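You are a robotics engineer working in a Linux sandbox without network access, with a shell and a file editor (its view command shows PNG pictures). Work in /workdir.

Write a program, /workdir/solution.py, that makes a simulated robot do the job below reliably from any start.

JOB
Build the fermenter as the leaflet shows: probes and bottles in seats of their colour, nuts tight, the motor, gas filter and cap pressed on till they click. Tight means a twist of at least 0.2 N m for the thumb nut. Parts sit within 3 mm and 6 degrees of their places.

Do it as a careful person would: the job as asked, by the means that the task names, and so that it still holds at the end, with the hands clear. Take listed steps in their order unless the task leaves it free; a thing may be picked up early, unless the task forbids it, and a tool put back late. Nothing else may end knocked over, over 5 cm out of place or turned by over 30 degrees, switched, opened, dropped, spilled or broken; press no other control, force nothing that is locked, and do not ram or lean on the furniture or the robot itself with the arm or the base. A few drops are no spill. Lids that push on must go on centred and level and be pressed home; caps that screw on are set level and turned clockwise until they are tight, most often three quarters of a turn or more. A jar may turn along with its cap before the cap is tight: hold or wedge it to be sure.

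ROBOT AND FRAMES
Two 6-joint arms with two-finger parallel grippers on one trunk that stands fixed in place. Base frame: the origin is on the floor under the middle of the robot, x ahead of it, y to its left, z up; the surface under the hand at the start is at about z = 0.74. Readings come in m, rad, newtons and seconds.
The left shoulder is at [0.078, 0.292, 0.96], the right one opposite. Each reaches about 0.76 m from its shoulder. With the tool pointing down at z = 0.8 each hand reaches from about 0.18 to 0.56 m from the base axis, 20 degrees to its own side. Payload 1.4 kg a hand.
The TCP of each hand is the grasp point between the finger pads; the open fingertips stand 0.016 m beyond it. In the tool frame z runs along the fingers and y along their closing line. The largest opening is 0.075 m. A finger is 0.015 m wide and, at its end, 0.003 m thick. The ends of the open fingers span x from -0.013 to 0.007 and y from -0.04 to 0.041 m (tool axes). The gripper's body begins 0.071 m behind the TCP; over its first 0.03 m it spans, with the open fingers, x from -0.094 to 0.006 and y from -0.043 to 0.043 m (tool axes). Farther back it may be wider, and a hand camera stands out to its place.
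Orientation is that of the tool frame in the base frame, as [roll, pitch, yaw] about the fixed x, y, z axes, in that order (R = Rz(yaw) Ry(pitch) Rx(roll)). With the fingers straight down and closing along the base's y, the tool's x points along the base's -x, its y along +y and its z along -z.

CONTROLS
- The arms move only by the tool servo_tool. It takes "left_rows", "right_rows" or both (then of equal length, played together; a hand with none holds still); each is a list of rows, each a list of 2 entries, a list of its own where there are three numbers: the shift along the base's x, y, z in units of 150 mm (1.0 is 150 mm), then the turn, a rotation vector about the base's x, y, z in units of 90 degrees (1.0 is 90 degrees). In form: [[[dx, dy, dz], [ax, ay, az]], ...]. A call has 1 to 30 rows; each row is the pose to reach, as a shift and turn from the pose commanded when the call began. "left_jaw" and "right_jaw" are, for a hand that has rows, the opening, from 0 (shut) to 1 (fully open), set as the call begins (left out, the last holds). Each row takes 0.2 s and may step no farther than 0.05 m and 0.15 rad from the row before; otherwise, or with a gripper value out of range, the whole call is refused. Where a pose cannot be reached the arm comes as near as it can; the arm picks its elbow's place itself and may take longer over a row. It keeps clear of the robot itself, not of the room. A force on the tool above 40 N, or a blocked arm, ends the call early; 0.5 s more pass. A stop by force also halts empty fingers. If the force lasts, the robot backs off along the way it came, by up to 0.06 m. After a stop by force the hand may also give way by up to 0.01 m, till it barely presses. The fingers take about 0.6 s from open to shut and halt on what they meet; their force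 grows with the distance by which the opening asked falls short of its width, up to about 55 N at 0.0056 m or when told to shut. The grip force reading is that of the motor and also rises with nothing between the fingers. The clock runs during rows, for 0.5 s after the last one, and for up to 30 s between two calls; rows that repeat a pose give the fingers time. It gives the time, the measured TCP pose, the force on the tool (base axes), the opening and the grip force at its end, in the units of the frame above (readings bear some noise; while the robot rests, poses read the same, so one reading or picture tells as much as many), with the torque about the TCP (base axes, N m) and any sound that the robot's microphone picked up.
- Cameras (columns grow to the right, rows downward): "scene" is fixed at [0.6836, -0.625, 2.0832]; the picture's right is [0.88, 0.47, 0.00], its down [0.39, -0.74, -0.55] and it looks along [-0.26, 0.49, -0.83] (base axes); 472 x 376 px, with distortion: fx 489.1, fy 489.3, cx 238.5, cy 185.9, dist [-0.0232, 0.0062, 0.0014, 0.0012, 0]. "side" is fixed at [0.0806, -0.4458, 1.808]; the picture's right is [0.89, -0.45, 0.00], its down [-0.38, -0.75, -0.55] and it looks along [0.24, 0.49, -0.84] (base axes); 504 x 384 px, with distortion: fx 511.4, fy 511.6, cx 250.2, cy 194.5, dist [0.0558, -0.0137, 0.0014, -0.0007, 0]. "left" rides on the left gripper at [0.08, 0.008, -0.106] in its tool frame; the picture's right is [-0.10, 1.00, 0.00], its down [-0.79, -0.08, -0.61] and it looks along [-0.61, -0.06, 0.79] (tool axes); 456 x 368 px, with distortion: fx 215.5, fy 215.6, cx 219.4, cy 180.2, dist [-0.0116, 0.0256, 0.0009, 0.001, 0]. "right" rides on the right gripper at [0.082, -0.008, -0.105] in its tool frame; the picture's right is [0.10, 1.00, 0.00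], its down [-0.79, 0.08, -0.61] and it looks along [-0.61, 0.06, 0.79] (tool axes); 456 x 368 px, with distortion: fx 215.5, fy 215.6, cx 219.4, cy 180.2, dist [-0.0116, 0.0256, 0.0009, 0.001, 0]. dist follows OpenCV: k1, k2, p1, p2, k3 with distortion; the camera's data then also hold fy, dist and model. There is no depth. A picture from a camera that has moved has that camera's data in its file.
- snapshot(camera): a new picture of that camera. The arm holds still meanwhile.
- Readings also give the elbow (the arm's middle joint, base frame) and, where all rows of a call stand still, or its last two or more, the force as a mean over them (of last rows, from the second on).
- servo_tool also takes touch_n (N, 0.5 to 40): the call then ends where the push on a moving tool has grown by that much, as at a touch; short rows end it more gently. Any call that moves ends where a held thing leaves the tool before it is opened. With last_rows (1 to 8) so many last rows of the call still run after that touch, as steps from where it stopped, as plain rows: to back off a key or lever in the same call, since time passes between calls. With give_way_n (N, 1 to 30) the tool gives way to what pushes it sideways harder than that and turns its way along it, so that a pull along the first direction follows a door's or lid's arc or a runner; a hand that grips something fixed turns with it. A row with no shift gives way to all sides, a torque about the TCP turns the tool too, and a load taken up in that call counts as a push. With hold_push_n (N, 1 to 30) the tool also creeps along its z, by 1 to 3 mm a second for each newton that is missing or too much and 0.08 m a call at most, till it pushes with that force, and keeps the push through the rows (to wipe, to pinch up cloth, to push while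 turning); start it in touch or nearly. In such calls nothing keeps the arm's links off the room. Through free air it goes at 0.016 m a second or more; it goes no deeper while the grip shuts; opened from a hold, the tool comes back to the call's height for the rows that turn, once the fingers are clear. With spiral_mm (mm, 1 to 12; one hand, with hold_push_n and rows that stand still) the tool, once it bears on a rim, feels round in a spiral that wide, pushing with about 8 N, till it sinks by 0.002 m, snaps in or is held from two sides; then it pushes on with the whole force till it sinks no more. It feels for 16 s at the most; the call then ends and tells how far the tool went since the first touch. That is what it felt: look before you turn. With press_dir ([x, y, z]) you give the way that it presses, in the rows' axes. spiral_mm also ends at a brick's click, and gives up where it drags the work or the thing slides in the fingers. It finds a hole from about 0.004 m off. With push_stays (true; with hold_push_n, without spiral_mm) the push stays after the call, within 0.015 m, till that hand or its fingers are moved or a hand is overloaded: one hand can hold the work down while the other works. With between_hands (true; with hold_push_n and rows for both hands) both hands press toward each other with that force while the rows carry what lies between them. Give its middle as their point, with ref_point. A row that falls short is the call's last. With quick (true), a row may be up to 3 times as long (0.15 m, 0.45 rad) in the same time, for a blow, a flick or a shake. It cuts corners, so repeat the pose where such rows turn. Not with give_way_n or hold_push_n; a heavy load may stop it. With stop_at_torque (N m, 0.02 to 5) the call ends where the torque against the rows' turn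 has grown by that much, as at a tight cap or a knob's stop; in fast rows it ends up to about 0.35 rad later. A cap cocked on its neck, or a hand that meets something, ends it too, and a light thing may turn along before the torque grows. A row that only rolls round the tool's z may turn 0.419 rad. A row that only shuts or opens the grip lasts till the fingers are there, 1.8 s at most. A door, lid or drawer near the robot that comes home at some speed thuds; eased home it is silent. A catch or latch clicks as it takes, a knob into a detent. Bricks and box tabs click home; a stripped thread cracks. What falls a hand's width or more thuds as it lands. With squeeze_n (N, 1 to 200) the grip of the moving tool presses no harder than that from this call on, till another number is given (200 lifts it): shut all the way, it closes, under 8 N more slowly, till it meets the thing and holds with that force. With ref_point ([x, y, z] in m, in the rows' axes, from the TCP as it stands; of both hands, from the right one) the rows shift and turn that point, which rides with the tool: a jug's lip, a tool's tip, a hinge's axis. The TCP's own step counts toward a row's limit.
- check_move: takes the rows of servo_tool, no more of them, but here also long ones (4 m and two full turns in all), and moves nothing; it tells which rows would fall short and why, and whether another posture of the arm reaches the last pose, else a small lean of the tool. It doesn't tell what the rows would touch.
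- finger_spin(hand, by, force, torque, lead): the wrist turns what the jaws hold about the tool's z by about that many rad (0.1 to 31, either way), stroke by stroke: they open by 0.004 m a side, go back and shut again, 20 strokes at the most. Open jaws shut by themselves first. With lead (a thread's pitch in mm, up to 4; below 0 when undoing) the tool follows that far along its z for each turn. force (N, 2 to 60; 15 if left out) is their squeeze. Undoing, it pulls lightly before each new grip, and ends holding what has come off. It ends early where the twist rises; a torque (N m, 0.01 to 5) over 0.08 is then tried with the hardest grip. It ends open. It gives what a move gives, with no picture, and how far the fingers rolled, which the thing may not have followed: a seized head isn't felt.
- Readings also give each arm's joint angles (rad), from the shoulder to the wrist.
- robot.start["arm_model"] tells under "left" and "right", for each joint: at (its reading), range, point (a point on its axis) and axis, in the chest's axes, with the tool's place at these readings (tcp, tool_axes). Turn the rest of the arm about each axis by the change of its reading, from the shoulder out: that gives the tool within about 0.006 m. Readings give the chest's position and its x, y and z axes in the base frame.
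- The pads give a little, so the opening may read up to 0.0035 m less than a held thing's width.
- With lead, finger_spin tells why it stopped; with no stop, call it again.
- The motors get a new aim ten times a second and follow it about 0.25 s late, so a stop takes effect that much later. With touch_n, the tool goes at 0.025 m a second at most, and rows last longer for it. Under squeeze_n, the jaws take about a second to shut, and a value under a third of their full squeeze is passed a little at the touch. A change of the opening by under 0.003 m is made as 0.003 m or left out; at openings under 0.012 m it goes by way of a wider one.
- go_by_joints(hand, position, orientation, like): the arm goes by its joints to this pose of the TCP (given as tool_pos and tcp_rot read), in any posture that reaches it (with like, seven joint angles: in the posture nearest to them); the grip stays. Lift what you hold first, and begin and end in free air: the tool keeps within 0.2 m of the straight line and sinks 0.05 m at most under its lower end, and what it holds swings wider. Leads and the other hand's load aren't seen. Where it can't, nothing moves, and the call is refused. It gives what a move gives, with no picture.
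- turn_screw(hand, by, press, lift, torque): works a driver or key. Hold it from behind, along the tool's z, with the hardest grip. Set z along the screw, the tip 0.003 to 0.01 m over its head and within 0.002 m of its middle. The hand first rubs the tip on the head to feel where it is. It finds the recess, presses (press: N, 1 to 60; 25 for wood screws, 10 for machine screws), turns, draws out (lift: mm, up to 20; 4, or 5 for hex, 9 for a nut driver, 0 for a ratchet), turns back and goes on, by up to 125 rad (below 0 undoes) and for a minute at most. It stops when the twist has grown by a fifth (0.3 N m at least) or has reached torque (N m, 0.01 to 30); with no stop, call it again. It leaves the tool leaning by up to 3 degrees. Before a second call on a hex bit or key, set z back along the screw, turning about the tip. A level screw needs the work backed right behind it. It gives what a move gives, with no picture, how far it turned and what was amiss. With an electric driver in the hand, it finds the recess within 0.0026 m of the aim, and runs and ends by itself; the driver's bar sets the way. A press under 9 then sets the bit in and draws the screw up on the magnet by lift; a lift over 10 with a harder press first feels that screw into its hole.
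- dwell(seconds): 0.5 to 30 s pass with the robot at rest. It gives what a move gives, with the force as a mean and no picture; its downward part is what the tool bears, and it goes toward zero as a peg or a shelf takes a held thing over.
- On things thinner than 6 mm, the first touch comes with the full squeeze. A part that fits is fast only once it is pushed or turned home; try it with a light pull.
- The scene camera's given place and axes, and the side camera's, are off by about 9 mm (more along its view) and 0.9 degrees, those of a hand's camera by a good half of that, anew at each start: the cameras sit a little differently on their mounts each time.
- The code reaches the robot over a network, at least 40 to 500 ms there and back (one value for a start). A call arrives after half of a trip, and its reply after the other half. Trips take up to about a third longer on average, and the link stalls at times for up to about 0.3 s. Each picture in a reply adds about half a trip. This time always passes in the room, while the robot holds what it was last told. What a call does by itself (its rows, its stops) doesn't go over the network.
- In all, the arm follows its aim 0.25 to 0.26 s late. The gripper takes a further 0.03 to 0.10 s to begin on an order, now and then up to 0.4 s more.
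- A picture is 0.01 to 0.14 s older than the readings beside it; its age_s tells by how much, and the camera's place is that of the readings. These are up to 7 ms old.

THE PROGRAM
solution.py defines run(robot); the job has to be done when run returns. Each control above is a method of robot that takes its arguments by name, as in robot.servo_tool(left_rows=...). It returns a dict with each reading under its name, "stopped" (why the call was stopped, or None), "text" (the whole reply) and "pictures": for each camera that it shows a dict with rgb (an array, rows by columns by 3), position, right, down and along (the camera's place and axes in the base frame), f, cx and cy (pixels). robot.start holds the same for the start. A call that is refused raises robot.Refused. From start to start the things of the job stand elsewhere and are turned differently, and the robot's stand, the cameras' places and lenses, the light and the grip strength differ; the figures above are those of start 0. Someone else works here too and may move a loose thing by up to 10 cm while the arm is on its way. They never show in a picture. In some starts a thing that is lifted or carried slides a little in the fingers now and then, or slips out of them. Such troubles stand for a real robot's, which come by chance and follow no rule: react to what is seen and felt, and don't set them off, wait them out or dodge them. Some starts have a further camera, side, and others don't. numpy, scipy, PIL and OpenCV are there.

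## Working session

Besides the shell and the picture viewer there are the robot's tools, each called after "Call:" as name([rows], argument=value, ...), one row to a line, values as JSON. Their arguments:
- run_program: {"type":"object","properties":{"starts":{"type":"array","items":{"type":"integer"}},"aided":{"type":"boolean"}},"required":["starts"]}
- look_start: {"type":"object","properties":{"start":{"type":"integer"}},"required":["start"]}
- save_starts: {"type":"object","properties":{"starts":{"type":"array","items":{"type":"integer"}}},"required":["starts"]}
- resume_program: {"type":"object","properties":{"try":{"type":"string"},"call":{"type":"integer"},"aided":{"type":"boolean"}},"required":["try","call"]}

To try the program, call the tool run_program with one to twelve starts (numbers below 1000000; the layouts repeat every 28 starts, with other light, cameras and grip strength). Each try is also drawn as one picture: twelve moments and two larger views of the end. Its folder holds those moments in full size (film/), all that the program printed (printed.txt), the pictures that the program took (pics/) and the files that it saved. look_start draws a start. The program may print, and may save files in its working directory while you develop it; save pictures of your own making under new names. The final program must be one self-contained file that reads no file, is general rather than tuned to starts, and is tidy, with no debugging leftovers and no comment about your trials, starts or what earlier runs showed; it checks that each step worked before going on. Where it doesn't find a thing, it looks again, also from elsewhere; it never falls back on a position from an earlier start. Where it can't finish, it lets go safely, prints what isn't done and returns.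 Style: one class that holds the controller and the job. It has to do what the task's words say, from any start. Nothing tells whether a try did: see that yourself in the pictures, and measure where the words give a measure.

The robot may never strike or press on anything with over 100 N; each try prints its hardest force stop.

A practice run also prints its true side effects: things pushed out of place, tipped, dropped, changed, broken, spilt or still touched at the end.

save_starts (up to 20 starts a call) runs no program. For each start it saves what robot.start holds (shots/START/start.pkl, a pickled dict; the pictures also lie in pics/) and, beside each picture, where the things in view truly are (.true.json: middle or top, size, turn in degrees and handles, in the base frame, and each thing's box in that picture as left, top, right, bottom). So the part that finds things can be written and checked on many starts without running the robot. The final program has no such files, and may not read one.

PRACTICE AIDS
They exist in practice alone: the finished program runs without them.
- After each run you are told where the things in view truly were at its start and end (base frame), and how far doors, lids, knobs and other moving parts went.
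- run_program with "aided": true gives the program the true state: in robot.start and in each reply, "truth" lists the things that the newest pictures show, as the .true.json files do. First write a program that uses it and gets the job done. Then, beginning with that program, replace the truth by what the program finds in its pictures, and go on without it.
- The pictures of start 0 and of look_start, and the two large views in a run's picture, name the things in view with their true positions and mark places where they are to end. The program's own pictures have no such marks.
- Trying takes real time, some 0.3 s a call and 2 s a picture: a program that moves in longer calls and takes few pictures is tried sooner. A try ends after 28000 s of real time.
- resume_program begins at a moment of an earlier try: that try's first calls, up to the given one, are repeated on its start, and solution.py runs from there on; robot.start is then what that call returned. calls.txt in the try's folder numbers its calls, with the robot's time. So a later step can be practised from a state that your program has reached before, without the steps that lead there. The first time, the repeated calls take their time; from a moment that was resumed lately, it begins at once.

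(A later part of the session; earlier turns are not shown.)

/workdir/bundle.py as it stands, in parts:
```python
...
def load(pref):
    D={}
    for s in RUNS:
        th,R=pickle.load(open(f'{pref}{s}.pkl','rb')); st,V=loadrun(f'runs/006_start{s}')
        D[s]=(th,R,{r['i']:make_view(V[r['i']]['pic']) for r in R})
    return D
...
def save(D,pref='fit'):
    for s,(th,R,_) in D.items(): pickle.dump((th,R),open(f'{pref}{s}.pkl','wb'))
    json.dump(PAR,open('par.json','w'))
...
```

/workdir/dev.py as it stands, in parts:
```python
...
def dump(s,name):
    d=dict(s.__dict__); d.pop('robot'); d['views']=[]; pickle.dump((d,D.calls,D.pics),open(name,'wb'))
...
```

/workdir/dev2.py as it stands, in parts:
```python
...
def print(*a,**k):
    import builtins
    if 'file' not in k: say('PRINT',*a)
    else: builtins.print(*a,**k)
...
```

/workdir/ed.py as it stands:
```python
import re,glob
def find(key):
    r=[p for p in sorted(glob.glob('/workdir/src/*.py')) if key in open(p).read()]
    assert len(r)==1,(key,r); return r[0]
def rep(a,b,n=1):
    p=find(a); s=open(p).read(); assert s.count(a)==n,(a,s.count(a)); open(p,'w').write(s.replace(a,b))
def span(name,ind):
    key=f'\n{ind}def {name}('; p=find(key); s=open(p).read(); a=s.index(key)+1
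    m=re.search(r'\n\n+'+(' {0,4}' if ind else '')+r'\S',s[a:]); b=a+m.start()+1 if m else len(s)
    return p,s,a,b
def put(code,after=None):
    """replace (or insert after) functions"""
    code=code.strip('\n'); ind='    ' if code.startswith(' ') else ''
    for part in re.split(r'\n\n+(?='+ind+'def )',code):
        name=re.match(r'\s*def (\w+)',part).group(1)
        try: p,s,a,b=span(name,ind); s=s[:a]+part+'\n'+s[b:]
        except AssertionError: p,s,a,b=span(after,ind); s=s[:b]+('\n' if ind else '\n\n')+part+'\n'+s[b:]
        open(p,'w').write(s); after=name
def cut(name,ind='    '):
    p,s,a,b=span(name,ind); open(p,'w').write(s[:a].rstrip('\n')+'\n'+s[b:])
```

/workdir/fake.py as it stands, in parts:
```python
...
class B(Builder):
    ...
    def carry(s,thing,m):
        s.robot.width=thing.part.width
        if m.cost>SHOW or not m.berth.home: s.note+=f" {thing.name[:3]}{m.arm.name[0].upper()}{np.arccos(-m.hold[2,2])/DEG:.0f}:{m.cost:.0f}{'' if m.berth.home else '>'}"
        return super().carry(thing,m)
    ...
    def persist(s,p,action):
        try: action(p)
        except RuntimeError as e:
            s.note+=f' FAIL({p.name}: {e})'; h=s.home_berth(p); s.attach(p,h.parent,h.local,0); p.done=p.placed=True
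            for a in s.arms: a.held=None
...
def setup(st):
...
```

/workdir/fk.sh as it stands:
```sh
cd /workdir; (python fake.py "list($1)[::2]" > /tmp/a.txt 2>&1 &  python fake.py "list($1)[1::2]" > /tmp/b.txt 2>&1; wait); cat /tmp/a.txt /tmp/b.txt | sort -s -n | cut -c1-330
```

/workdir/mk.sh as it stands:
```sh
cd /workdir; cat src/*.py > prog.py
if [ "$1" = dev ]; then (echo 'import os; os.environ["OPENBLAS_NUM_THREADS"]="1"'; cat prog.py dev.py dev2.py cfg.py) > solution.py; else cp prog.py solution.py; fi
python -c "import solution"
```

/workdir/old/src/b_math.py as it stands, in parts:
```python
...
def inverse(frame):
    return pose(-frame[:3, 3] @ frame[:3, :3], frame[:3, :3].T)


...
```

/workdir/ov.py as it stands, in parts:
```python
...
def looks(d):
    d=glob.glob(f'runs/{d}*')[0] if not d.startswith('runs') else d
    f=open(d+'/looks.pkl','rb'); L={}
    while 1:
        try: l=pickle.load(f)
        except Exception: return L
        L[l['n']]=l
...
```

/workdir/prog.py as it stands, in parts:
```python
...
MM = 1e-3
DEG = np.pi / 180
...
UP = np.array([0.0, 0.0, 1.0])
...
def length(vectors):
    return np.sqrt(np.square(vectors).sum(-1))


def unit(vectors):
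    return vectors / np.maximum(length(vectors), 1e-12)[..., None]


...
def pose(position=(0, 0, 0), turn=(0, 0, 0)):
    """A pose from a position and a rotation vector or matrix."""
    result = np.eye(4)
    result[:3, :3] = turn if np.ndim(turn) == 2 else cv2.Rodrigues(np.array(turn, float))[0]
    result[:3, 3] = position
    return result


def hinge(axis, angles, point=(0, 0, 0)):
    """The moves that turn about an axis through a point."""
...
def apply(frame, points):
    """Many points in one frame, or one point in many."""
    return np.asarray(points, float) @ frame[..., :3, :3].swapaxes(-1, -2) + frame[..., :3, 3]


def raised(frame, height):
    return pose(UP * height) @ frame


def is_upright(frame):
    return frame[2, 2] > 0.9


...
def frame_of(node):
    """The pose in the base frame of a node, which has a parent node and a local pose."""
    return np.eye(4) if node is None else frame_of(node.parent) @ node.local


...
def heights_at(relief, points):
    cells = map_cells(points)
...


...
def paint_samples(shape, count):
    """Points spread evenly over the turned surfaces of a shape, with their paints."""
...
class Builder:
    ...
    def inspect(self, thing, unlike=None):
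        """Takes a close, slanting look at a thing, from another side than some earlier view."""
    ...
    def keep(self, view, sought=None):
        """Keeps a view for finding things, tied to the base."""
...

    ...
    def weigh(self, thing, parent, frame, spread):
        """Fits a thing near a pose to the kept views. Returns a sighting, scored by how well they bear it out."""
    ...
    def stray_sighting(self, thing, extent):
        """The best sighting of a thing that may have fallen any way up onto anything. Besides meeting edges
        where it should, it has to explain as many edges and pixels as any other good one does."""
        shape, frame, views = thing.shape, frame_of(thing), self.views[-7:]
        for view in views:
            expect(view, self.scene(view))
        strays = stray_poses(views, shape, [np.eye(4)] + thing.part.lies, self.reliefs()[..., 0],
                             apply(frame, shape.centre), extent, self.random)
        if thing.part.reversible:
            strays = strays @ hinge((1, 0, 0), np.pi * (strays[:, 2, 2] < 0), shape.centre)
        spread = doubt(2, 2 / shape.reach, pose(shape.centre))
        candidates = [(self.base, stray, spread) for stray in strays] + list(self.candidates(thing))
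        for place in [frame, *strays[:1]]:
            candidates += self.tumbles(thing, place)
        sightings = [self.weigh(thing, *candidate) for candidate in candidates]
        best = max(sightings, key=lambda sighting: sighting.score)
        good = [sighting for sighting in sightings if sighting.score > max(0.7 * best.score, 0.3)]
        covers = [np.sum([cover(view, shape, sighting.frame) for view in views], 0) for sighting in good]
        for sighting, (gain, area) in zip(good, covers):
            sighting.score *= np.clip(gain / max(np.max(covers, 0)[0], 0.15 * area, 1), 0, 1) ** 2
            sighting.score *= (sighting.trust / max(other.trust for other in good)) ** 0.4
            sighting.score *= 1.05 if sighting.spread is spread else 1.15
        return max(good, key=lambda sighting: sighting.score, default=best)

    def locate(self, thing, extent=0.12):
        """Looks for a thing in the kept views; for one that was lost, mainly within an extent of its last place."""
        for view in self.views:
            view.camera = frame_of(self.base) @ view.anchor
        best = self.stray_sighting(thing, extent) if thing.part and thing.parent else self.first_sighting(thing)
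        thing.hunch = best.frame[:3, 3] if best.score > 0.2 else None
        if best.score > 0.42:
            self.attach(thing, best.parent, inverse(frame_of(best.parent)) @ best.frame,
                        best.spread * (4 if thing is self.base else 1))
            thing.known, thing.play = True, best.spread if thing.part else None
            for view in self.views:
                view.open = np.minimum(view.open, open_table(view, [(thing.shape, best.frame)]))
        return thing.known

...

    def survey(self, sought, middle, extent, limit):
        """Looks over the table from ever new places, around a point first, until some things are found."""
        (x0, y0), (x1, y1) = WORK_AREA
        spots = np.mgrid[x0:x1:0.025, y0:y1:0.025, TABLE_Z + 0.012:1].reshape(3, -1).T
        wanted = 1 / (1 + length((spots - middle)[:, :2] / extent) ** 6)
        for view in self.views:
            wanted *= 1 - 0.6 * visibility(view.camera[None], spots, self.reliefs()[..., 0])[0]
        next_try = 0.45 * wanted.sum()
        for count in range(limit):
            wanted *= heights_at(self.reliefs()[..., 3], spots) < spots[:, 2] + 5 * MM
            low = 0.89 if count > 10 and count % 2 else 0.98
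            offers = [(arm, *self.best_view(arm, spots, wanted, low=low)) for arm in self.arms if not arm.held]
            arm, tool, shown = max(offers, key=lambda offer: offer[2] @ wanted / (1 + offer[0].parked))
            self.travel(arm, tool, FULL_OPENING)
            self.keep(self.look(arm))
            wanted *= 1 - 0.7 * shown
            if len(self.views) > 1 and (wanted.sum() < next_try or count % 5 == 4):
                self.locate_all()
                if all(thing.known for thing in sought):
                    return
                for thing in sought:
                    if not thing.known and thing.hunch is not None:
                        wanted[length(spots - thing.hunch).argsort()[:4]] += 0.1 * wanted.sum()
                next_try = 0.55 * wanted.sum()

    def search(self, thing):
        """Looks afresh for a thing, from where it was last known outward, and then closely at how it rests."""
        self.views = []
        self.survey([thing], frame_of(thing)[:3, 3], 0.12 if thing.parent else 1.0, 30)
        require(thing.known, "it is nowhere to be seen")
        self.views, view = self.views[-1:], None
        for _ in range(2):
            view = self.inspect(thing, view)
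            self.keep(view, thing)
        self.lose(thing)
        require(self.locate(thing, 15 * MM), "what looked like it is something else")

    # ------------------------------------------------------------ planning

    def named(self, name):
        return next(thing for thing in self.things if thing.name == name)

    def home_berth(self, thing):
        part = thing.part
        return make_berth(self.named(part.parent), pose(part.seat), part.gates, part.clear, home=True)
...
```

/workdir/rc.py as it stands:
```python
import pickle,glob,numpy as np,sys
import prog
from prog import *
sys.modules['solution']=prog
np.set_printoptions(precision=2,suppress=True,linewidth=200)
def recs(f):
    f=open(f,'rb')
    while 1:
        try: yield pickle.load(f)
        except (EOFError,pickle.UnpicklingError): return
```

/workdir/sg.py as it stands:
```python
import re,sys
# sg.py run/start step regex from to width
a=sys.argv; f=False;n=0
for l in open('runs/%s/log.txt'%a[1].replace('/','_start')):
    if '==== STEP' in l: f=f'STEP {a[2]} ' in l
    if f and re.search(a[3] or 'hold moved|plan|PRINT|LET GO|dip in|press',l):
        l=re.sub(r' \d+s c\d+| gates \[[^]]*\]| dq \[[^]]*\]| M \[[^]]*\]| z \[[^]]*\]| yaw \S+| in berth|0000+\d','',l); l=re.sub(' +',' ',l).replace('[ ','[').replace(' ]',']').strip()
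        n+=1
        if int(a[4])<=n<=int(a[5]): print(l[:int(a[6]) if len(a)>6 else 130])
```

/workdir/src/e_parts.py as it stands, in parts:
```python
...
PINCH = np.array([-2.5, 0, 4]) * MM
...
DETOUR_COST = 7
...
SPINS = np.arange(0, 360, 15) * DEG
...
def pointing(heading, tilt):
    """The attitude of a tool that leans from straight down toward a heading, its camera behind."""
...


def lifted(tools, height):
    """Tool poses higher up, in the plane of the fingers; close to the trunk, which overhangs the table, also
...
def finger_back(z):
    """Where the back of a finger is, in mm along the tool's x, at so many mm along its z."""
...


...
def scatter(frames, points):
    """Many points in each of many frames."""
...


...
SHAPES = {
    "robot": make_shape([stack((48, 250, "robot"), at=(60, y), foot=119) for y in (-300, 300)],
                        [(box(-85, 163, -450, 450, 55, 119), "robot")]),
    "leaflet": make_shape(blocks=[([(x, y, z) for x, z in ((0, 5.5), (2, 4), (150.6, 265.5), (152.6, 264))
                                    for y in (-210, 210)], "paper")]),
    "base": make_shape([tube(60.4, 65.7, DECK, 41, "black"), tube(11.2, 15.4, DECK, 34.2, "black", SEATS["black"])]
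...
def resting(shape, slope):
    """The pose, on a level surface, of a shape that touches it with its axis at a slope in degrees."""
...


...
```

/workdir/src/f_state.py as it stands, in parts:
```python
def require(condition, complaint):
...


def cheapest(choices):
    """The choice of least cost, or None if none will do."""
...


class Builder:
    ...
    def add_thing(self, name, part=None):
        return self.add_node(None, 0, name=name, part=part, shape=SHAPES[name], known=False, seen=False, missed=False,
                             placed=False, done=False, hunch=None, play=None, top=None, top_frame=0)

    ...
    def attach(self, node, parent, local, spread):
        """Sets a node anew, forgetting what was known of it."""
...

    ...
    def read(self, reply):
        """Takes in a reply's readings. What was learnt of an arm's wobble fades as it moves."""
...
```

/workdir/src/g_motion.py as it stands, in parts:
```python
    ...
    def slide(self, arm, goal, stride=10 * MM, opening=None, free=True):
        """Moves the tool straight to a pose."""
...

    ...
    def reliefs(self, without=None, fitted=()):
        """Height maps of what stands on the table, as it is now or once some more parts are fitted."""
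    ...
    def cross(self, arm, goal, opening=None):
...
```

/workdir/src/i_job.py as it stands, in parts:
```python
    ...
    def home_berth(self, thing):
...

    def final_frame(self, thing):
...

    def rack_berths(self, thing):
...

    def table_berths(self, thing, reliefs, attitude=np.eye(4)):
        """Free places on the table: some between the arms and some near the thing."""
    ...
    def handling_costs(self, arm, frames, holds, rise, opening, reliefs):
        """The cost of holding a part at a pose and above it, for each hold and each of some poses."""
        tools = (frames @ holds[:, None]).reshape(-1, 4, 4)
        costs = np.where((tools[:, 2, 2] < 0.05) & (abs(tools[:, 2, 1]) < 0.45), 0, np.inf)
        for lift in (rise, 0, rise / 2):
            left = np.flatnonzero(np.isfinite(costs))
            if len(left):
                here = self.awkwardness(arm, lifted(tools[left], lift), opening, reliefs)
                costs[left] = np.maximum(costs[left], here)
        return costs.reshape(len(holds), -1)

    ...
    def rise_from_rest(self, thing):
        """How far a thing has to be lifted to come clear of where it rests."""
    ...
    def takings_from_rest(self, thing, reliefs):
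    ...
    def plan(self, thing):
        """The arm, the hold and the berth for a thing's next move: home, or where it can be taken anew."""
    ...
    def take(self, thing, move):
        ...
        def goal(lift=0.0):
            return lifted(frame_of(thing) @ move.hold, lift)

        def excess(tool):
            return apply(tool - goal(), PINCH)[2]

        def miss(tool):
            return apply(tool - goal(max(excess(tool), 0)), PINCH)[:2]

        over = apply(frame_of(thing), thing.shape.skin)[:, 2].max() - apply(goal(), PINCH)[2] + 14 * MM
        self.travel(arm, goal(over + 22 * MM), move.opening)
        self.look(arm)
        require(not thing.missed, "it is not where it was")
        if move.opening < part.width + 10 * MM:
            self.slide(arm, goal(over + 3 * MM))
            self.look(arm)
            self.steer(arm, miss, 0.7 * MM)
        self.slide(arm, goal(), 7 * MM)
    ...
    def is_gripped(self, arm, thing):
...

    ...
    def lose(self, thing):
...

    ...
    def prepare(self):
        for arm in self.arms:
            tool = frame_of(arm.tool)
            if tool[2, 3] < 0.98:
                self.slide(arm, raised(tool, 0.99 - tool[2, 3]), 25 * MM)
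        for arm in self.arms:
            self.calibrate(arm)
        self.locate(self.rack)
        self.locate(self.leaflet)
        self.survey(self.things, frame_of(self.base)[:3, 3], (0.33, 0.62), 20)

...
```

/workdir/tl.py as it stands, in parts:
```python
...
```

View /workdir/v/a.png

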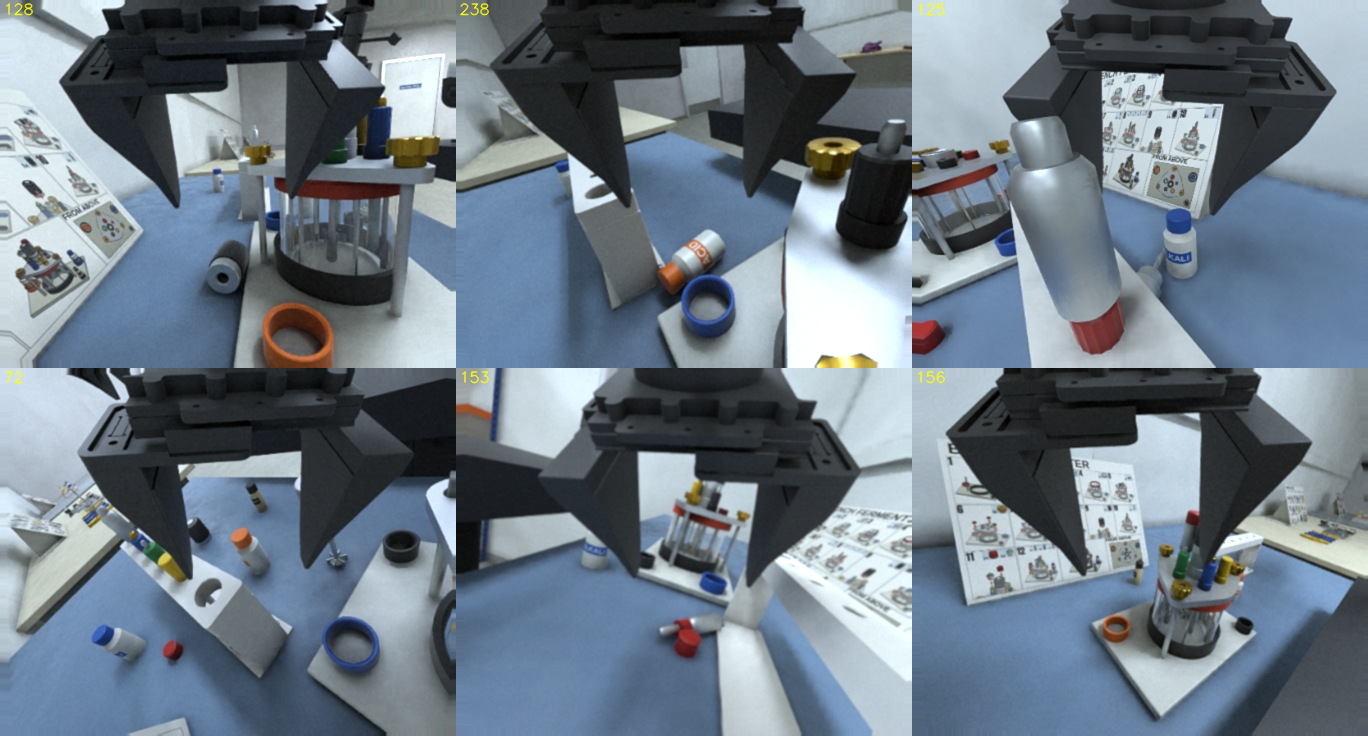

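```bash
cd /workdir && nproc && ./mk.sh >/dev/null; cat > t7.py <<'E'
"""feasibility of grasps for dropped things"""
from fake import *
from multiprocessing import Pool
import copy
def drop(st,i,rs):
    b=setup(st); t=b.parts[i]
    for p in b.parts[:i]: h=b.home_berth(p); b.attach(p,h.parent,h.local,0); p.done=p.placed=True
    R=b.reliefs(t)[...,0]; a=frame_of(t)[:3,3]; z=b.final_frame(t)[:3,3]; L=t.part.lies
    att=L[0] if len(L)==1 or t.name=='motor' else L[rs.integers(len(L))]; pts=np.vstack([t.shape.skin,paint_samples(t.shape,40)[0]])
    while 1:
        c=a+(z-a)*rs.uniform()**2+rs.normal(0,.05,3); F=pose((*c[:2],heights_at(R,c)))@hinge(UP,rs.uniform(0,7))@att; H=heights_at(R,apply(F,pts))
        if np.ptp(H)<.002 and c[0]>.18 and H.max()<.76: break
    if abs(F[2,2])<.02:
        d=unit(np.cross(F[:3,2],UP))*rs.choice([-1,1])*.003
        for _ in range(int(rs.exponential(15))):
            G=pose(d)@F
            if heights_at(R,apply(G,pts)).max()>H.max()+.002 or heights_at(R,apply(G,pts)).min()<H.min()-.002: break
            F=G
    b.attach(t,b.base,inverse(frame_of(b.base))@F,0); return b,t
def one(k):
    rs=np.random.default_rng(k); b,t=drop(k%28,rs.integers(4,19),rs); R=b.reliefs(t); part=t.part
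    c0=b.takings_from_rest(t,R).costs.min(); p0=b.plan(t).cost if c0<np.inf else np.inf; c1=c0
    if p0==np.inf:
        P=t.shape.points; S=np.vstack([P,paint_samples(t.shape,400)[0]])
        for h in np.arange(8,t.shape.height*1e3,15)*MM:
            t.part=copy.copy(part); t.part.pinch=h+3*MM; t.part.width=2*length(S[abs(S[:,2]-h)<.009,:2]).max(); t.part.spare=.018
            c1=min(c1,b.takings_from_rest(t,R).costs.min())
    return k,t.name,c0,p0,c1,(apply(t.local,t.shape.centre)*1e3).round(),round(frame_of(t)[2,2],1)
if __name__=='__main__':
    out=Pool(4).map(one,range(240)); pickle.dump(out,open('t7.pkl','wb'))
    for n in dict.fromkeys(o[1] for o in out):
        O=np.array([o[2:5] for o in out if o[1]==n]); print(n,len(O),np.isinf(O).sum(0))
    print(np.isinf([o[2:5] for o in out]).mean(0)*100)
    print(*[f'{o[0]}{o[1][:4]}{o[5].astype(int)}{o[6]}' for o in out if o[4]==np.inf])
E
time python t7.py
```

```text
2
acid bottle 14 [0 0 0]
blue probe 16 [2 2 0]
cap 17 [2 3 1]
black tube 20 [2 2 0]
vial 19 [2 2 2]
filter 20 [2 3 1]
nut 45 [10 11  4]
condenser 15 [7 7 0]
alkali bottle 17 [4 4 2]
motor 20 [2 3 1]
yellow probe 16 [4 4 1]
green tube 14 [4 4 1]
stirrer 7 [0 0 0]
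[17.1 18.8  5.4]
14nut[-109   -1   10]-1.0 22filt[-134 -249   13]0.0 24gree[ 157 -315    8]0.0 48nut[ 110 -159   13]0.0 52vial[ 130 -163   11]0.0 77nut[ 164 -232   10]-1.0 80alka[ 307 -443   18]0.0 161vial[ 12 -85  25]0.0 169alka[ 319 -287   18]0.0 190yell[ 168 -262    7]0.1 205moto[176   5  20]0.0 212nut[ 401 -297   13]0.0 235cap[ -2 -92  26]0.0
real	5m22.709s
user	10m11.516s
sys	0m10.404s
```

```bash
cd /workdir && grep -n "def make_shape" -A42 src/d_vision.py | cut -d- -f2- | cut -c1-130; grep -n "part\.width\|part\.pinch\|part\.spare" src/*.py | cut -c1-150
```

```text
12:def make_shape(lathes=(), blocks=()):
    """A shape from turned profiles (x, y, [(r, z, paint)]) and convex blocks (corners, paint),
    both in mm, with sample points along its edges."""
    bands, hulls, points, tangents, corners = [], [], [], [], []
    for x, y, profile in lathes:
        centre = np.array([x, y, 0]) * MM
        for (r0, z0, _), (r1, z1, paint) in zip(profile, profile[1:]):
            bands.append((x * MM, y * MM, r0 * MM, z0 * MM, r1 * MM, z1 * MM, PAINT[paint]))
        for r, z in dict.fromkeys((r, z) for r, z, _ in profile if r > 0):
            count = int(np.sqrt(round(r) + 1) * 9)
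            angles = np.arange(count) * 2 * np.pi / count
            ring = np.c_[np.cos(angles), np.sin(angles), 0 * angles] * r * MM
            points.append(centre + ring + UP * z * MM)
            tangents.append(np.cross(UP, ring) * 2 * np.pi / count)
    for vertices, paint in blocks:
        vertices = np.array(vertices, float) * MM
        hull = ConvexHull(vertices)
        hulls.append((np.unique(hull.equations.round(6), axis=0), PAINT[paint]))
        corners.append(vertices)
        creases = sorted(sorted(set(hull.simplices[face]) & set(hull.simplices[other]))
                         for face, others in enumerate(hull.neighbors) for other in others
                         if face < other and hull.equations[face, :3] @ hull.equations[other, :3] < 0.8)
        for a, b in vertices[creases]:
            count = int(length(b - a) / (5.03 * MM)) + 1
            points.append(a + np.outer(np.arange(count) + 0.5, b - a) / count)
            tangents.append(np.tile((b - a) / count, (count, 1)))
    cloud = np.vstack(points + corners)
    centre = (cloud.min(0) + cloud.max(0)) / 2
    skin = np.vstack([cloud[::4], cloud[::4] * (1, 1, 0)]) if cloud[:, 2].min() > 10 * MM else cloud[::3]
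    return Record(bands=np.array(bands).reshape(-1, 7), hulls=hulls, points=np.vstack(points), skin=skin,
                  tangents=np.vstack(tangents), centre=centre, reach=length(cloud - centre).max(),
                  low=cloud.min(0) - MM, high=cloud.max(0) + MM, height=cloud[:, 2].max())


def box(x0, x1, y0, y1, z0, z1):
    return list(itertools.product((x0, x1), (y0, y1), (z0, z1)))


def tube(inner, outer, foot, top, paint, at=(0, 0)):
    corners = (inner, foot), (outer, foot), (outer, top), (inner, top), (inner, foot)
    return *at, [(r, z, paint) for r, z in corners]


src/e_parts.py:225:    pinch = part.pinch if upright else part.pinch - 3 * MM
src/e_parts.py:231:    fouled = (x < 7) & (x > finger_back(z) - 1) & (z < np.where(abs(y) > part.width / MM / 2 + 2.5, 17, -48))
src/i_job.py:53:                                   part.width + part.release, reliefs)
src/i_job.py:72:        turns = hinge(UP, spins * DEG) @ hinge((1, 0, 0), rolls * DEG, UP * part.pinch)
src/i_job.py:73:        opening = part.width + (min(part.spare, 9 * MM) if cramped else part.spare)
src/i_job.py:176:        if move.opening < part.width + 10 * MM:
src/i_job.py:188:        require(self.is_gripped(arm, thing) and arm.opening < part.width + 3 * MM, "the fingers missed it")
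src/i_job.py:213:        return arm.opening > max(thing.part.width - 5 * MM, MM)
src/i_job.py:350:        thing.play = doubt(3, (30, 30, 30 * part.keyed), pose(UP * part.pinch))
src/i_job.py:354:        self.slide(arm, lifted(frame_of(arm.tool), thing.shape.height - part.pinch + 35 * MM), free=False)
src/i_job.py:420:        arm, opening = stroke.arm, nut.part.width + 12 * MM
```

```bash
cd /workdir && python -c "
from PIL import Image
a=Image.open('runs/024_start71/film/11_2444s.png');print(a.size);a.save('v/a.png')"; grep -i filter runs/024_start71/printed.txt | head -3; python sg.py 024/71 15 "plan|cross|inject" 1 4
```

```text
(640, 400)
[694 p147] plan filter right cost 13.8 [238.2 -435.7 764.6] tilt 10 hd -90 0.044 [264.6 174.8 740.]
[697 p147] cross r [238.2 -435.7 814.6] tilt 10 hd -90 err [-0.2 -0.9 0.5]
[706 p149] cross r [263.6 171.6 788.3] tilt 9 hd 71 err [-4. -1.9 -3.2]
[714 p151] plan filter left cost 6.5 [264.2 177.5 764.5] tilt 10 hd -19 0.044 home
```

View /workdir/v/a.png

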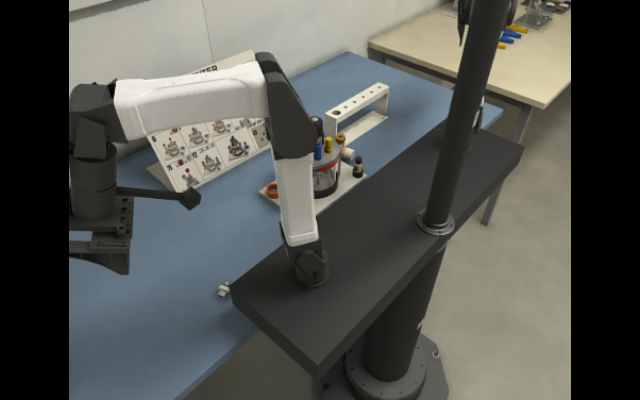

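```bash
cd /workdir && grep -n "WORK_AREA =" src/*.py; grep -n "def visibility" -A14 src/d_vision.py | cut -d- -f2-; python - <<'E'
from prog import *
from rc import recs
o=[]
for L in recs('runs/024_start71/looks.pkl'):
    if 154<L['n']<232:
        p=apply(inverse(L['camera']),np.array([.22,.42,.75]))
        if p[2]>0 and abs(p[0]/p[2])<1 and abs(p[1]/p[2])<.85: o.append(f"{L['n']}:{length(p):.2f}")
print(*o)
E
python sg.py 024/71 15 "locate|PRINT|SEARCH" 6 30 110
```

```text
src/d_vision.py:8:WORK_AREA = (0.15, -0.66), (0.78, 0.84)
480:def visibility(cameras, spots, relief):
    """How well each spot shows, past the hand and over a relief, from each pose of a hand camera."""
    sights = cameras[:, None, :3, 3] - spots
    x, y, z = np.moveaxis(-sights @ cameras[:, :3, :3], -1, 0)
    shown = (abs(x) < 0.92 * z) & (y < -0.2 * z) & (y > -0.76 * z)
    which, spot = np.nonzero(shown)
    slopes = sights[which, spot] / sights[which, spot, 2:]
    for height in (0.02, 0.04, 0.06, 0.08, 0.095, 0.105, 0.13, 0.17):
        points = spots[spot] + height * slopes
        shown[which, spot] &= heights_at(relief, points) < points[:, 2]
    return shown * np.clip((0.62 - length(sights)) / 0.22, 0, 1)

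[744 p161] locate filter True 0.46(0.40)@741,272,t132 0.33(0.32)@736,269,t91 0.30(0.30)@530,-51,t90 err
[749 p163] locate filter False 0.27(0.27)@734,279,t90 0.26(0.26)@719,300,t132 0.25(0.25)@752,296,t68 err
[749 p163] PRINT filter: what looked like it is something else
[752 p164] SEARCH filter
[756 p166] locate filter False 0.35(0.32)@734,279,t90 0.29(0.29)@740,273,t132 0.29(0.30)@736,288,t90 err
[762 p169] locate filter False 0.42(0.36)@729,289,t87 0.41(0.36)@735,277,t133 0.29(0.29)@745,268,t132 err
[773 p174] locate filter False 0.41(0.38)@733,275,t131 0.37(0.32)@728,286,t88 0.37(0.33)@730,288,t88 err
[783 p179] locate filter False 0.39(0.34)@728,286,t88 0.36(0.34)@730,288,t88 0.30(0.32)@734,275,t131 err
[793 p184] locate filter False 0.36(0.32)@731,284,t89 0.30(0.32)@734,280,t131 0.29(0.29)@736,272,t131 err
[804 p189] locate filter False 0.37(0.32)@741,283,t133 0.30(0.30)@736,288,t90 0.29(0.29)@740,273,t132 err
[814 p194] locate filter False 0.35(0.31)@734,279,t90 0.30(0.32)@736,283,t132 0.29(0.29)@740,286,t132 err
[814 p194] PRINT filter: it is nowhere to be seen
[817 p195] SEARCH filter
[822 p197] locate filter True 0.43(0.37)@728,286,t88 0.35(0.34)@731,285,t67 0.31(0.38)@734,283,t130 err
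[826 p199] locate filter False 0.38(0.36)@727,281,t131 0.35(0.32)@728,287,t91 0.29(0.29)@724,280,t90 err
[826 p199] PRINT filter: what looked like it is something else
[829 p200] SEARCH filter
[833 p202] locate filter False 0.39(0.35)@728,289,t90 0.37(0.36)@732,273,t132 0.33(0.30)@725,280,t90 err
[837 p204] locate filter False 0.38(0.34)@727,289,t90 0.37(0.33)@728,289,t90 0.34(0.35)@733,276,t135 err
[839 p205] locate filter False 0.37(0.33)@728,289,t90 0.37(0.34)@727,289,t90 0.34(0.35)@733,276,t135 err
[850 p210] locate filter False 0.35(0.31)@728,289,t90 0.35(0.33)@733,277,t134 0.30(0.30)@737,273,t134 err
[860 p215] locate filter False 0.38(0.34)@731,276,t132 0.37(0.32)@726,285,t91 0.31(0.35)@731,284,t132 err
[871 p220] locate filter False 0.34(0.30)@728,289,t90 0.34(0.30)@731,276,t132 0.30(0.30)@726,285,t91 err
[881 p225] locate filter False 0.30(0.30)@732,286,t132 0.30(0.30)@730,280,t132 0.29(0.29)@724,280,t90 err
[891 p230] locate filter False 0.39(0.34)@724,280,t90 0.34(0.33)@729,273,t131 0.30(0.33)@744,293,t88 err
```

```bash
cd /workdir && cat cr.py | head -20 | cut -c1-200; cat t2.py | head -30 | cut -c1-220; python cr.py "024/68:146,147,148,151,152,153@153#17" 6 both
```

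```text
"""cr.py 'run:n,n@ref#idx' cols [both]: crops round a thing (pose from look ref)"""
from ov import *
W=170
def crop(l,idx,F,raw):
    l=dict(l); v=mkview(l); G=l['things'][1][1]@F; l['things']=list(l['things']); name=l['things'][idx][0]; l['things'][idx]=name,G,True; sh=SHAPES[name]
    c=apply(inverse(v.camera)@G,sh.centre); x,y=v.size-1-project(v,c); w=3*sh.reach*215/c[2]
    try: return draw(l,W/w,raw,(x,y,w,w))[:W,:W]
    except Exception: return np.zeros((W,W,3),np.uint8)
if __name__=='__main__':
    ims=[]
    for a in sys.argv[1].split():
        r,ns=a.split(':'); ns,ref=ns.split('@'); ref,idx=map(int,ref.split('#')); L=looks('runs/'+r.replace('/','_start')); R=L[min(n for n in L if n>=ref)]['things']
        ims+=[crop(L[n],idx,inverse(R[1][1])@R[idx][1],raw) for n in eval(f'[{ns}]') if n in L for raw in ([True,False] if 'both' in sys.argv else [True])]
    cv2.imwrite('v/a.png',grid(ims,int(sys.argv[2])))
from sy import *
IDX={p.name:i+4 for i,p in reversed(list(enumerate(LEAFLET)))}
def test(run,ns,name,ext=.1,n=3):
    b,t,T,L=bld(run,ns,IDX.get(name,name)); t0=time.time(); R=[]; old=b.weigh
    def spy(*a):
        s=old(*a); s.w=s.score; R.append(s); return s
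    b.weigh=spy; b.stray_sighting(t,ext); out=[]; got=[]
    for s in sorted((r for r in R if r.w!=r.score),key=lambda r:-r.score):
        g=s.frame; c=apply(g,UP*t.shape.height/2)
        if all(g[:3,2]@h[:3,2]<.9 or length(c-d)>.02 for h,d in got) and len(got)<n:
            got.append((g,c)); out.append(f"| {s.score:.2f}({s.w:.2f}) "+(f"e{length(c-T[0])*1e3:.0f} " if T else '')+f"t{np.arccos(g[2,2])/DEG:.0f}"+'s'*(s.spread is R[0].spread))
    print(run,ns[0],t.name[:6],T and T[1],f'{time.time()-t0:.0f}s',*out,flush=True)
if __name__=='__main__':
  if 'a' in sys.argv[1]:
    for run,n0,name in [('022/7',46,'cage'),('022/7',77,'cage'),('022/7',108,'cage'),('022/8',106,'green tube'),('022/15',102,'blue probe'),('022/33',102,'cage')]: test(run,range(n0,n0+5),name)
    for run,n0,name in [('022/38',86,'black tube'),('022/33',34,'filter'),('022/33',40,'motor'),('022/38',90,'vessel'),('022/17',49,'head'),('022/21',28,'cage'),('022/38',82,'alkali bottle')]: test(run,range(n0,n0+2),nam
  if 'b' in sys.argv[1]:
    for run in ('022/17','022/21','022/33','022/38'):
      for name,a,z,ins,ok in searches(run):
        if len(ins)==2 and name in sys.argv[2]: test(run,ins,9 if run=='022/21' else name,.01)
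```

View /workdir/v/a.png

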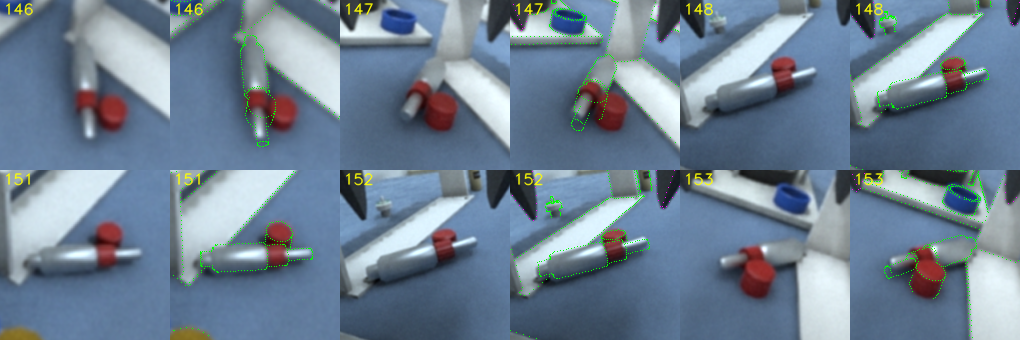

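```bash
cd /workdir && python - <<'E'
from ed import *
put('''
def grips(part, upright, waist=None):
    """The poses of the tool in a part's frame in which it can be held, and the drawback of each."""
    upright = upright or part.wall > 0
    tilts = range(part.tilts[0], part.tilts[1] + 1, 5) if upright else range(-180, 180, 6)
    sides = (-part.wall, part.wall) if part.wall else (0,)
    headings = range(0, 360, 18) if part.keyed else (0,)
    pinch, width = waist or (part.pinch if upright else part.pinch - 3 * MM, part.width)
    choices = list(itertools.product(tilts, (0,) if upright else (0, 4, 8), sides, headings))
    tools = np.array([pose((0, side, pinch)) @ pointing(heading * DEG, tilt * DEG) @ pose(-PINCH - UP * shy * MM)
                      for tilt, shy, side, heading in choices])
    drawbacks = np.array([min(((tilt - 8) / 18) ** 2, 5) + shy / 3 for tilt, shy, _, _ in choices])
    if waist:
        drawbacks += abs(pinch - 0.6 * SHAPES[part.name].height) / (10 * MM) + 40 * MM / width
    x, y, z = np.moveaxis(scatter(inverse(tools), SHAPES[part.name].points) / MM, -1, 0)
    fouled = (x < 7) & (x > finger_back(z) - 1) & (z < np.where(abs(y) > width / MM / 2 + 2.5, 17, -48))
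    usable = upright | ~fouled.any(1)
    return tools[usable], drawbacks[usable]


def waists(shape):
    """Further places at which a turned shape can be held once it has fallen, as (height, width)."""
    r0, z0, r1, z1 = shape.bands[:, 2:6].T
    for height in np.arange(7 * MM, shape.height - 3 * MM, max(shape.height / 10, 6 * MM)):
        yield height, 2 * np.maximum(r0, r1)[abs(z0 + z1 - 2 * height) < abs(z1 - z0) + 12 * MM].max()
''')
put('''
    def berthing_costs(self, arm, thing, berth, holds, reliefs, width=None):
        part = thing.part
        spins, drop = SPINS[:1] if berth.home and part.keyed else SPINS, part.drop * berth.home
        return self.handling_costs(arm, raised(frame_of(berth), drop) @ hinge(UP, spins), holds, berth.rise - drop,
                                   (width or part.width) + part.release, reliefs)

    def takings(self, thing, frame, rise, reliefs, waist=None, cramped=False):
        """For each arm and hold, the least cost of taking a thing at a pose, and the turn about it that does so.
        In a cramped place the fingers open less, and may come at a small thing aslant."""
        part = thing.part
        (holds, drawbacks), (pinch, width) = grips(part, is_upright(frame), waist), waist or (part.pinch, part.width)
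        spins = np.arange(0, 360, 360 if part.keyed else 7.5 if cramped else 15)
        rolls = np.arange(-24, 25, 8) if cramped and thing.shape.reach < 30 * MM else [0]
        spins, rolls = np.transpose(list(itertools.product(spins, rolls)))
        turns = hinge(UP, spins * DEG) @ hinge((1, 0, 0), rolls * DEG, UP * pinch)
        opening = width + (min(part.spare, 9 * MM) if cramped else part.spare)
        costs = np.array([self.handling_costs(arm, frame @ turns, holds, rise, opening, reliefs) for arm in self.arms])
        costs += drawbacks[:, None] + np.square(rolls / 12) + 2 * cramped
        costs += self.whim * (1 + np.cos(3 * spins * DEG + self.random.uniform(0, 2 * np.pi, (2, 1, 1))))
        return Record(holds=holds, costs=costs.min(2), cost=costs.min(initial=np.inf), turns=turns[costs.argmin(2)],
                      width=width, opening=opening)

    def takings_from_rest(self, thing, reliefs, waist=None):
        if any(arm.held is thing for arm in self.arms):
            costs = np.array([[0 if arm.held else np.inf] for arm in self.arms])
            return Record(holds=inverse(thing.local)[None], costs=costs, cost=0, turns=hinge(UP, np.zeros((2, 1))),
                          width=thing.width, opening=None)
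        place = thing, frame_of(thing), self.rise_from_rest(thing), reliefs, waist
        roomy = self.takings(*place)
        return roomy.cost >= DETOUR_COST and cheapest([roomy, self.takings(*place, cramped=True)]) or roomy

    def best_move(self, thing, takings, berth, reliefs, *further):
        costs = takings.costs.copy()
        for (arm, cost), stop in itertools.product(zip(self.arms, costs), [berth, *further]):
            left = np.isfinite(cost)
            if left.any():
                cost[left] += self.berthing_costs(arm, thing, stop, takings.holds[left], reliefs, takings.width).min(1)
        side, hold = np.unravel_index(costs.argmin(), costs.shape)
        return Record(cost=costs.min(), arm=self.arms[side], hold=takings.turns[side, hold] @ takings.holds[hold],
                      width=takings.width, opening=takings.opening, berth=berth)

    def plan(self, thing):
        """The arm, the hold and the berth for a thing's next move: home, or where it can be taken anew."""
        reliefs = self.reliefs(thing)
        takings = self.takings_from_rest(thing, reliefs)
        best = self.best_move(thing, takings, self.home_berth(thing), reliefs)
        best = self.plan_detour(thing, takings, reliefs, best)
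        fallen = takings.opening and not is_upright(frame_of(thing)) and not thing.part.wall
        if fallen and (takings.cost > 2 * DETOUR_COST or best.cost == np.inf):
            others = [self.takings_from_rest(thing, reliefs, waist) for waist in waists(thing.shape)]
            for takings in sorted(others, key=lambda takings: takings.cost)[:2]:
                best = self.plan_detour(thing, takings, reliefs, best)
        return best

    def plan_detour(self, thing, takings, reliefs, best):
        """Betters a move, if it can, by one that leaves the thing in the rack or on the table, more upright."""
        part, home, uprightness = thing.part, self.home_berth(thing), frame_of(thing)[2, 2]
        attitudes = [np.eye(4), *part.lies[:1], resting(thing.shape, -20), *part.lies[-1:]]
        least = takings.cost + DETOUR_COST + 2
        for attitude in attitudes[:1 + (uprightness < 0.9) + 2 * (uprightness < -0.5)]:
            if best.cost <= least:
                break
            stands = is_upright(attitude)
            holds = grips(part, stands)[0]
            onward = np.array([self.berthing_costs(arm, thing, home, holds, reliefs).min(1) for arm in self.arms])
            if not stands:
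                detours = np.where(holds[:, 2, 2] < -0.5, 3, 6) - 3 * min(attitude[2, 2], 0)
                onward = np.minimum(onward, DETOUR_COST * detours)
            berths = self.rack_berths(thing) if part.hangs and stands else self.table_berths(thing, reliefs, attitude)
            for berth in berths:
                if best.cost < least + onward.min():
                    break
                move = self.best_move(thing, takings, berth, reliefs)
                if move.cost < best.cost:
                    anew = self.takings(thing, frame_of(berth), berth.rise, reliefs)
                    move.cost += DETOUR_COST + min((anew.costs + onward).min(), 15 * DETOUR_COST)
                    best = cheapest([best, move])
        return best
''')
rep("return costs.reshape(len(holds), -1)","return costs.reshape(len(holds), len(frames))")
rep("if move.opening < part.width + 10 * MM:","if move.opening < move.width + 10 * MM:")
rep('''        require(self.is_gripped(arm, thing) and arm.opening < part.width + 3 * MM, "the fingers missed it")''',
'''        thing.width = move.width
        require(self.is_gripped(arm, thing) and arm.opening < move.width + 3 * MM, "the fingers missed it")''')
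rep("max(thing.part.width - 5 * MM, MM)","max(thing.width - 5 * MM, MM)")
rep("over = apply(frame_of(thing), thing.shape.skin)[:, 2].max() - apply(goal(), PINCH)[2] + 14 * MM","over = self.height_over(thing, goal()) + 14 * MM")
rep("self.slide(arm, lifted(frame_of(arm.tool), thing.shape.height - part.pinch + 35 * MM), free=False)",
"self.slide(arm, lifted(frame_of(arm.tool), self.height_over(thing, frame_of(arm.tool)) + 35 * MM), free=False)")
put('''
    def height_over(self, thing, tool):
        return apply(frame_of(thing), thing.shape.skin)[:, 2].max() - apply(tool, PINCH)[2]
''','lift')
rep("placed=False, done=False, hunch=None, play=None, top=None, top_frame=0)","""placed=False, done=False, score=0, hunch=None, decoys=[], width=None, play=None, top=None,
                             top_frame=0)""")
rep('''        sightings = [self.weigh(thing, *candidate) for candidate in candidates]
''','''        sightings = [self.weigh(thing, *candidate) for candidate in candidates]
        for sighting, decoy in itertools.product(sightings, thing.decoys):
            sighting.score *= length(apply(sighting.frame, shape.centre) - decoy) > 35 * MM or sighting.score > 0.55
''')
rep("def locate(self, thing, extent=0.12):","def locate(self, thing, extent=0.12, enough=0.42):")
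rep('''        thing.hunch = best.frame[:3, 3] if best.score > 0.2 else None
        if best.score > 0.42:''','''        thing.score, thing.hunch = best.score, best.frame[:3, 3] if best.score > 0.2 else None
        if best.score > enough:''')
rep("def survey(self, sought, middle, extent, limit):","def survey(self, sought, middle, extent, sharpness, limit):")
rep("[:, :2] / extent) ** 6)","[:, :2] / extent) ** sharpness)")
rep("(0.33, 0.62), 20)","(0.33, 0.62), 6, 20)")
put('''
    def search(self, thing):
        """Looks afresh for a thing, from where it was last known outward, and then closely at how it rests."""
        self.views, lost_at = [], thing.local if thing.parent else np.eye(4)
        self.survey([thing], (frame_of(self.base) @ lost_at)[:3, 3], 0.09 if thing.parent else 1.0, 3.5, 30)
        if not thing.known:
            thing.decoys = []
            raise RuntimeError("it is nowhere to be seen")
        self.views, view = self.views[-1:], None
        with contextlib.suppress(RuntimeError):
            for _ in range(2):
                view = self.inspect(thing, view)
                self.keep(view, thing)
        self.lose(thing)
        if not (view and self.locate(thing, 15 * MM, np.clip(0.86 - thing.score, 0.33, 0.42))):
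            thing.decoys.append(apply(frame_of(thing), thing.shape.centre))
            thing.local = lost_at
            raise RuntimeError("what looked like it is something else")
''')
E
sed -i 's/s.robot.width=thing.part.width/s.robot.width=m.width/' fake.py; ./mk.sh; python - <<'E'
s=open('t7.py').read()
a=s.index('def one'); s=s[:a]+'''def one(k):
    import re
    rs=np.random.default_rng(k); b,t=drop(k%28,rs.integers(4,19),rs); t0=time.time(); w=f'{k} {t.name[:6]} {frame_of(t)[2,2]:.1f}'; b.persist(t,b.bring_home)
    return w+re.sub(t.name[:3]+r'|\\[.*?\\] op\\d+\\]|: no arm can bring it to its place','',b.note)+f' {time.time()-t0:.0f}s'
import fake; fake.SHOW=0
if __name__=='__main__':
    bad=[o[0] for o in pickle.load(open('t7.pkl','rb')) if o[3]==np.inf]
    for r in Pool(2).imap(one,eval(sys.argv[1])): print(r,flush=True)
'''
open('t7.py','w').write(s)
E
time python t7.py bad
```

```text
1 blue p 0.0 L126:34> L66:9 7s
5 cap -1.0 L138:98> R108:44> R78:36 31s
12 conden 0.0 L120:36> R78:18 7s
14 nut -1.0 FISH ('yellow probe', 'right', 2, 20, array([-20.8, 118.2])) L150:41> L30:3 46s
17 filter -0.7 R85:41> L60:14 9s
18 alkali 0.0 R96:24> R72:6 8s
22 filter 0.0 L43:41> L5:4 9s
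24 green  0.0 FAIL(en tube) 1s
35 nut 0.0 FAIL() 4s
41 conden 0.0 R90:35> R78:18 11s
42 nut -1.0 R126:69> R30:11 23s
43 blue p 0.0 L102:39> L60:9 6s
48 nut 0.0 FAIL() 2s
49 nut 0.0 FAIL() 2s
52 vial 0.0 FAIL(l) 2s
54 yellow 0.1 L108:41> L48:11 6s
57 nut -1.0 R132:64> L18:6 29s
70 conden 0.0 R102:38> R78:18 6s
75 conden 0.0 L102:40> L84:18> R15:4 7s
76 motor 0.0 L84:30> L78:6 9s
77 nut -1.0 FISH None FAIL(: no hand can get at it) 13s
80 alkali 0.0 FAIL(ali bottle) 1s
105 yellow 0.1 R90:35> R78:8 8s
108 nut -1.0 R131:82> L42:16 15s
117 nut -1.0 R150:87> FAIL(: it can't be put there as it is held) 21s
119 black  0.1 R108:41> R66:10 5s
123 nut -1.0 L138:31> L30:4 23s
128 cap -1.0 R131:66> R60:34 37s
138 conden 0.0 R84:34> R78:17 9s
140 conden 0.0 R126:41> R78:17 6s
141 green  0.0 L120:45> L60:14 7s
161 vial 0.0 FAIL(l) 2s
163 black  0.1 R90:38> R66:11 6s
169 alkali 0.0 FAIL(ali bottle) 1s
170 filter -0.7 R174:89> L138:31> L30:9 13s
184 green  0.0 L102:58> !500 L60:14 7s
190 yellow 0.1 FAIL(low probe) 2s
193 conden 0.0 R102:65> R78:19 5s
201 yellow 0.1 R126:63> R60:8 6s
205 motor 0.0 FAIL(or) 2s
212 nut 0.0 FAIL() 1s
215 alkali 0.0 R102:25> R66:6 8s
221 green  0.0 L78:37> L54:12 8s
229 motor 0.0 FAIL(or) 4s
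235 cap 0.0 FAIL() 3s
real	3m45.599s
user	7m12.495s
sys	0m4.518s
```

```bash
cd /workdir && cat cfg.py | cut -c1-220; ./fk.sh "[2,15,16]" 2>&1 | cut -c1-250
```

```text
STOP=19; TMAX=3200
DROPS={57:{6:.5,16:.5},59:{5:0,10:.6},60:{11:0,14:.5},62:{6:1,17:1},67:{12:.5,18:.5},68:{2:.5,13:.3},71:{15:.7},75:{3:.4,9:1},78:{7:.5,16:0},82:{8:.3,15:1}}
def after(s): pass
def before(s): pass
@patch('bring')
def _(old,s,arm,berth,*a):
    D.drop=DROPS.get(D.start,{}).pop(s.parts.index(arm.held),None) if berth.home else None
    return old(s,arm,berth,*a)
D.drop=None
@patch('play')
def _(old,s,arm,aims,*a,**k):
    if D.drop is None or not arm.held: return old(s,arm,aims,*a,**k)
    n=max(int(D.drop*(len(aims)-3)),1); D.drop=None; say('INJECT',arm.held.name,n,len(aims))
    old(s,arm,aims[:n]); old(s,arm,aims[n:n+3],arm.opening+.005); old(s,arm,[arm.aim]*5,0)
    raise RuntimeError('injected slip')
2 [430.8  50.3] 739s 323c 112p cpu33 Tl120 FISH ('yellow probe', 'right', 4, 9, array([ 13.9, -78.8]))Tl180Tr180 bluR55:13 filR5:13>
15 [330.8   0.3] 740s 318c 105p cpu34 Tr165 nutR19:34Tr180Tr180 stiR78:14 filR10:13>
16 [430.8 150.3] 830s 350c 115p cpu33 Tl150Tl180Tl180 greR55:17 bluR45:15 conR25:24> conL45:16 capR0:11> aciR15:8>
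```

```bash
cd /workdir && sed -i '1,2d' cfg.py && sed -i '1i STOP=1; TMAX=3600\nDROPS={84:{0:0}}' cfg.py && ./mk.sh dev
```

```text
(no output)
```

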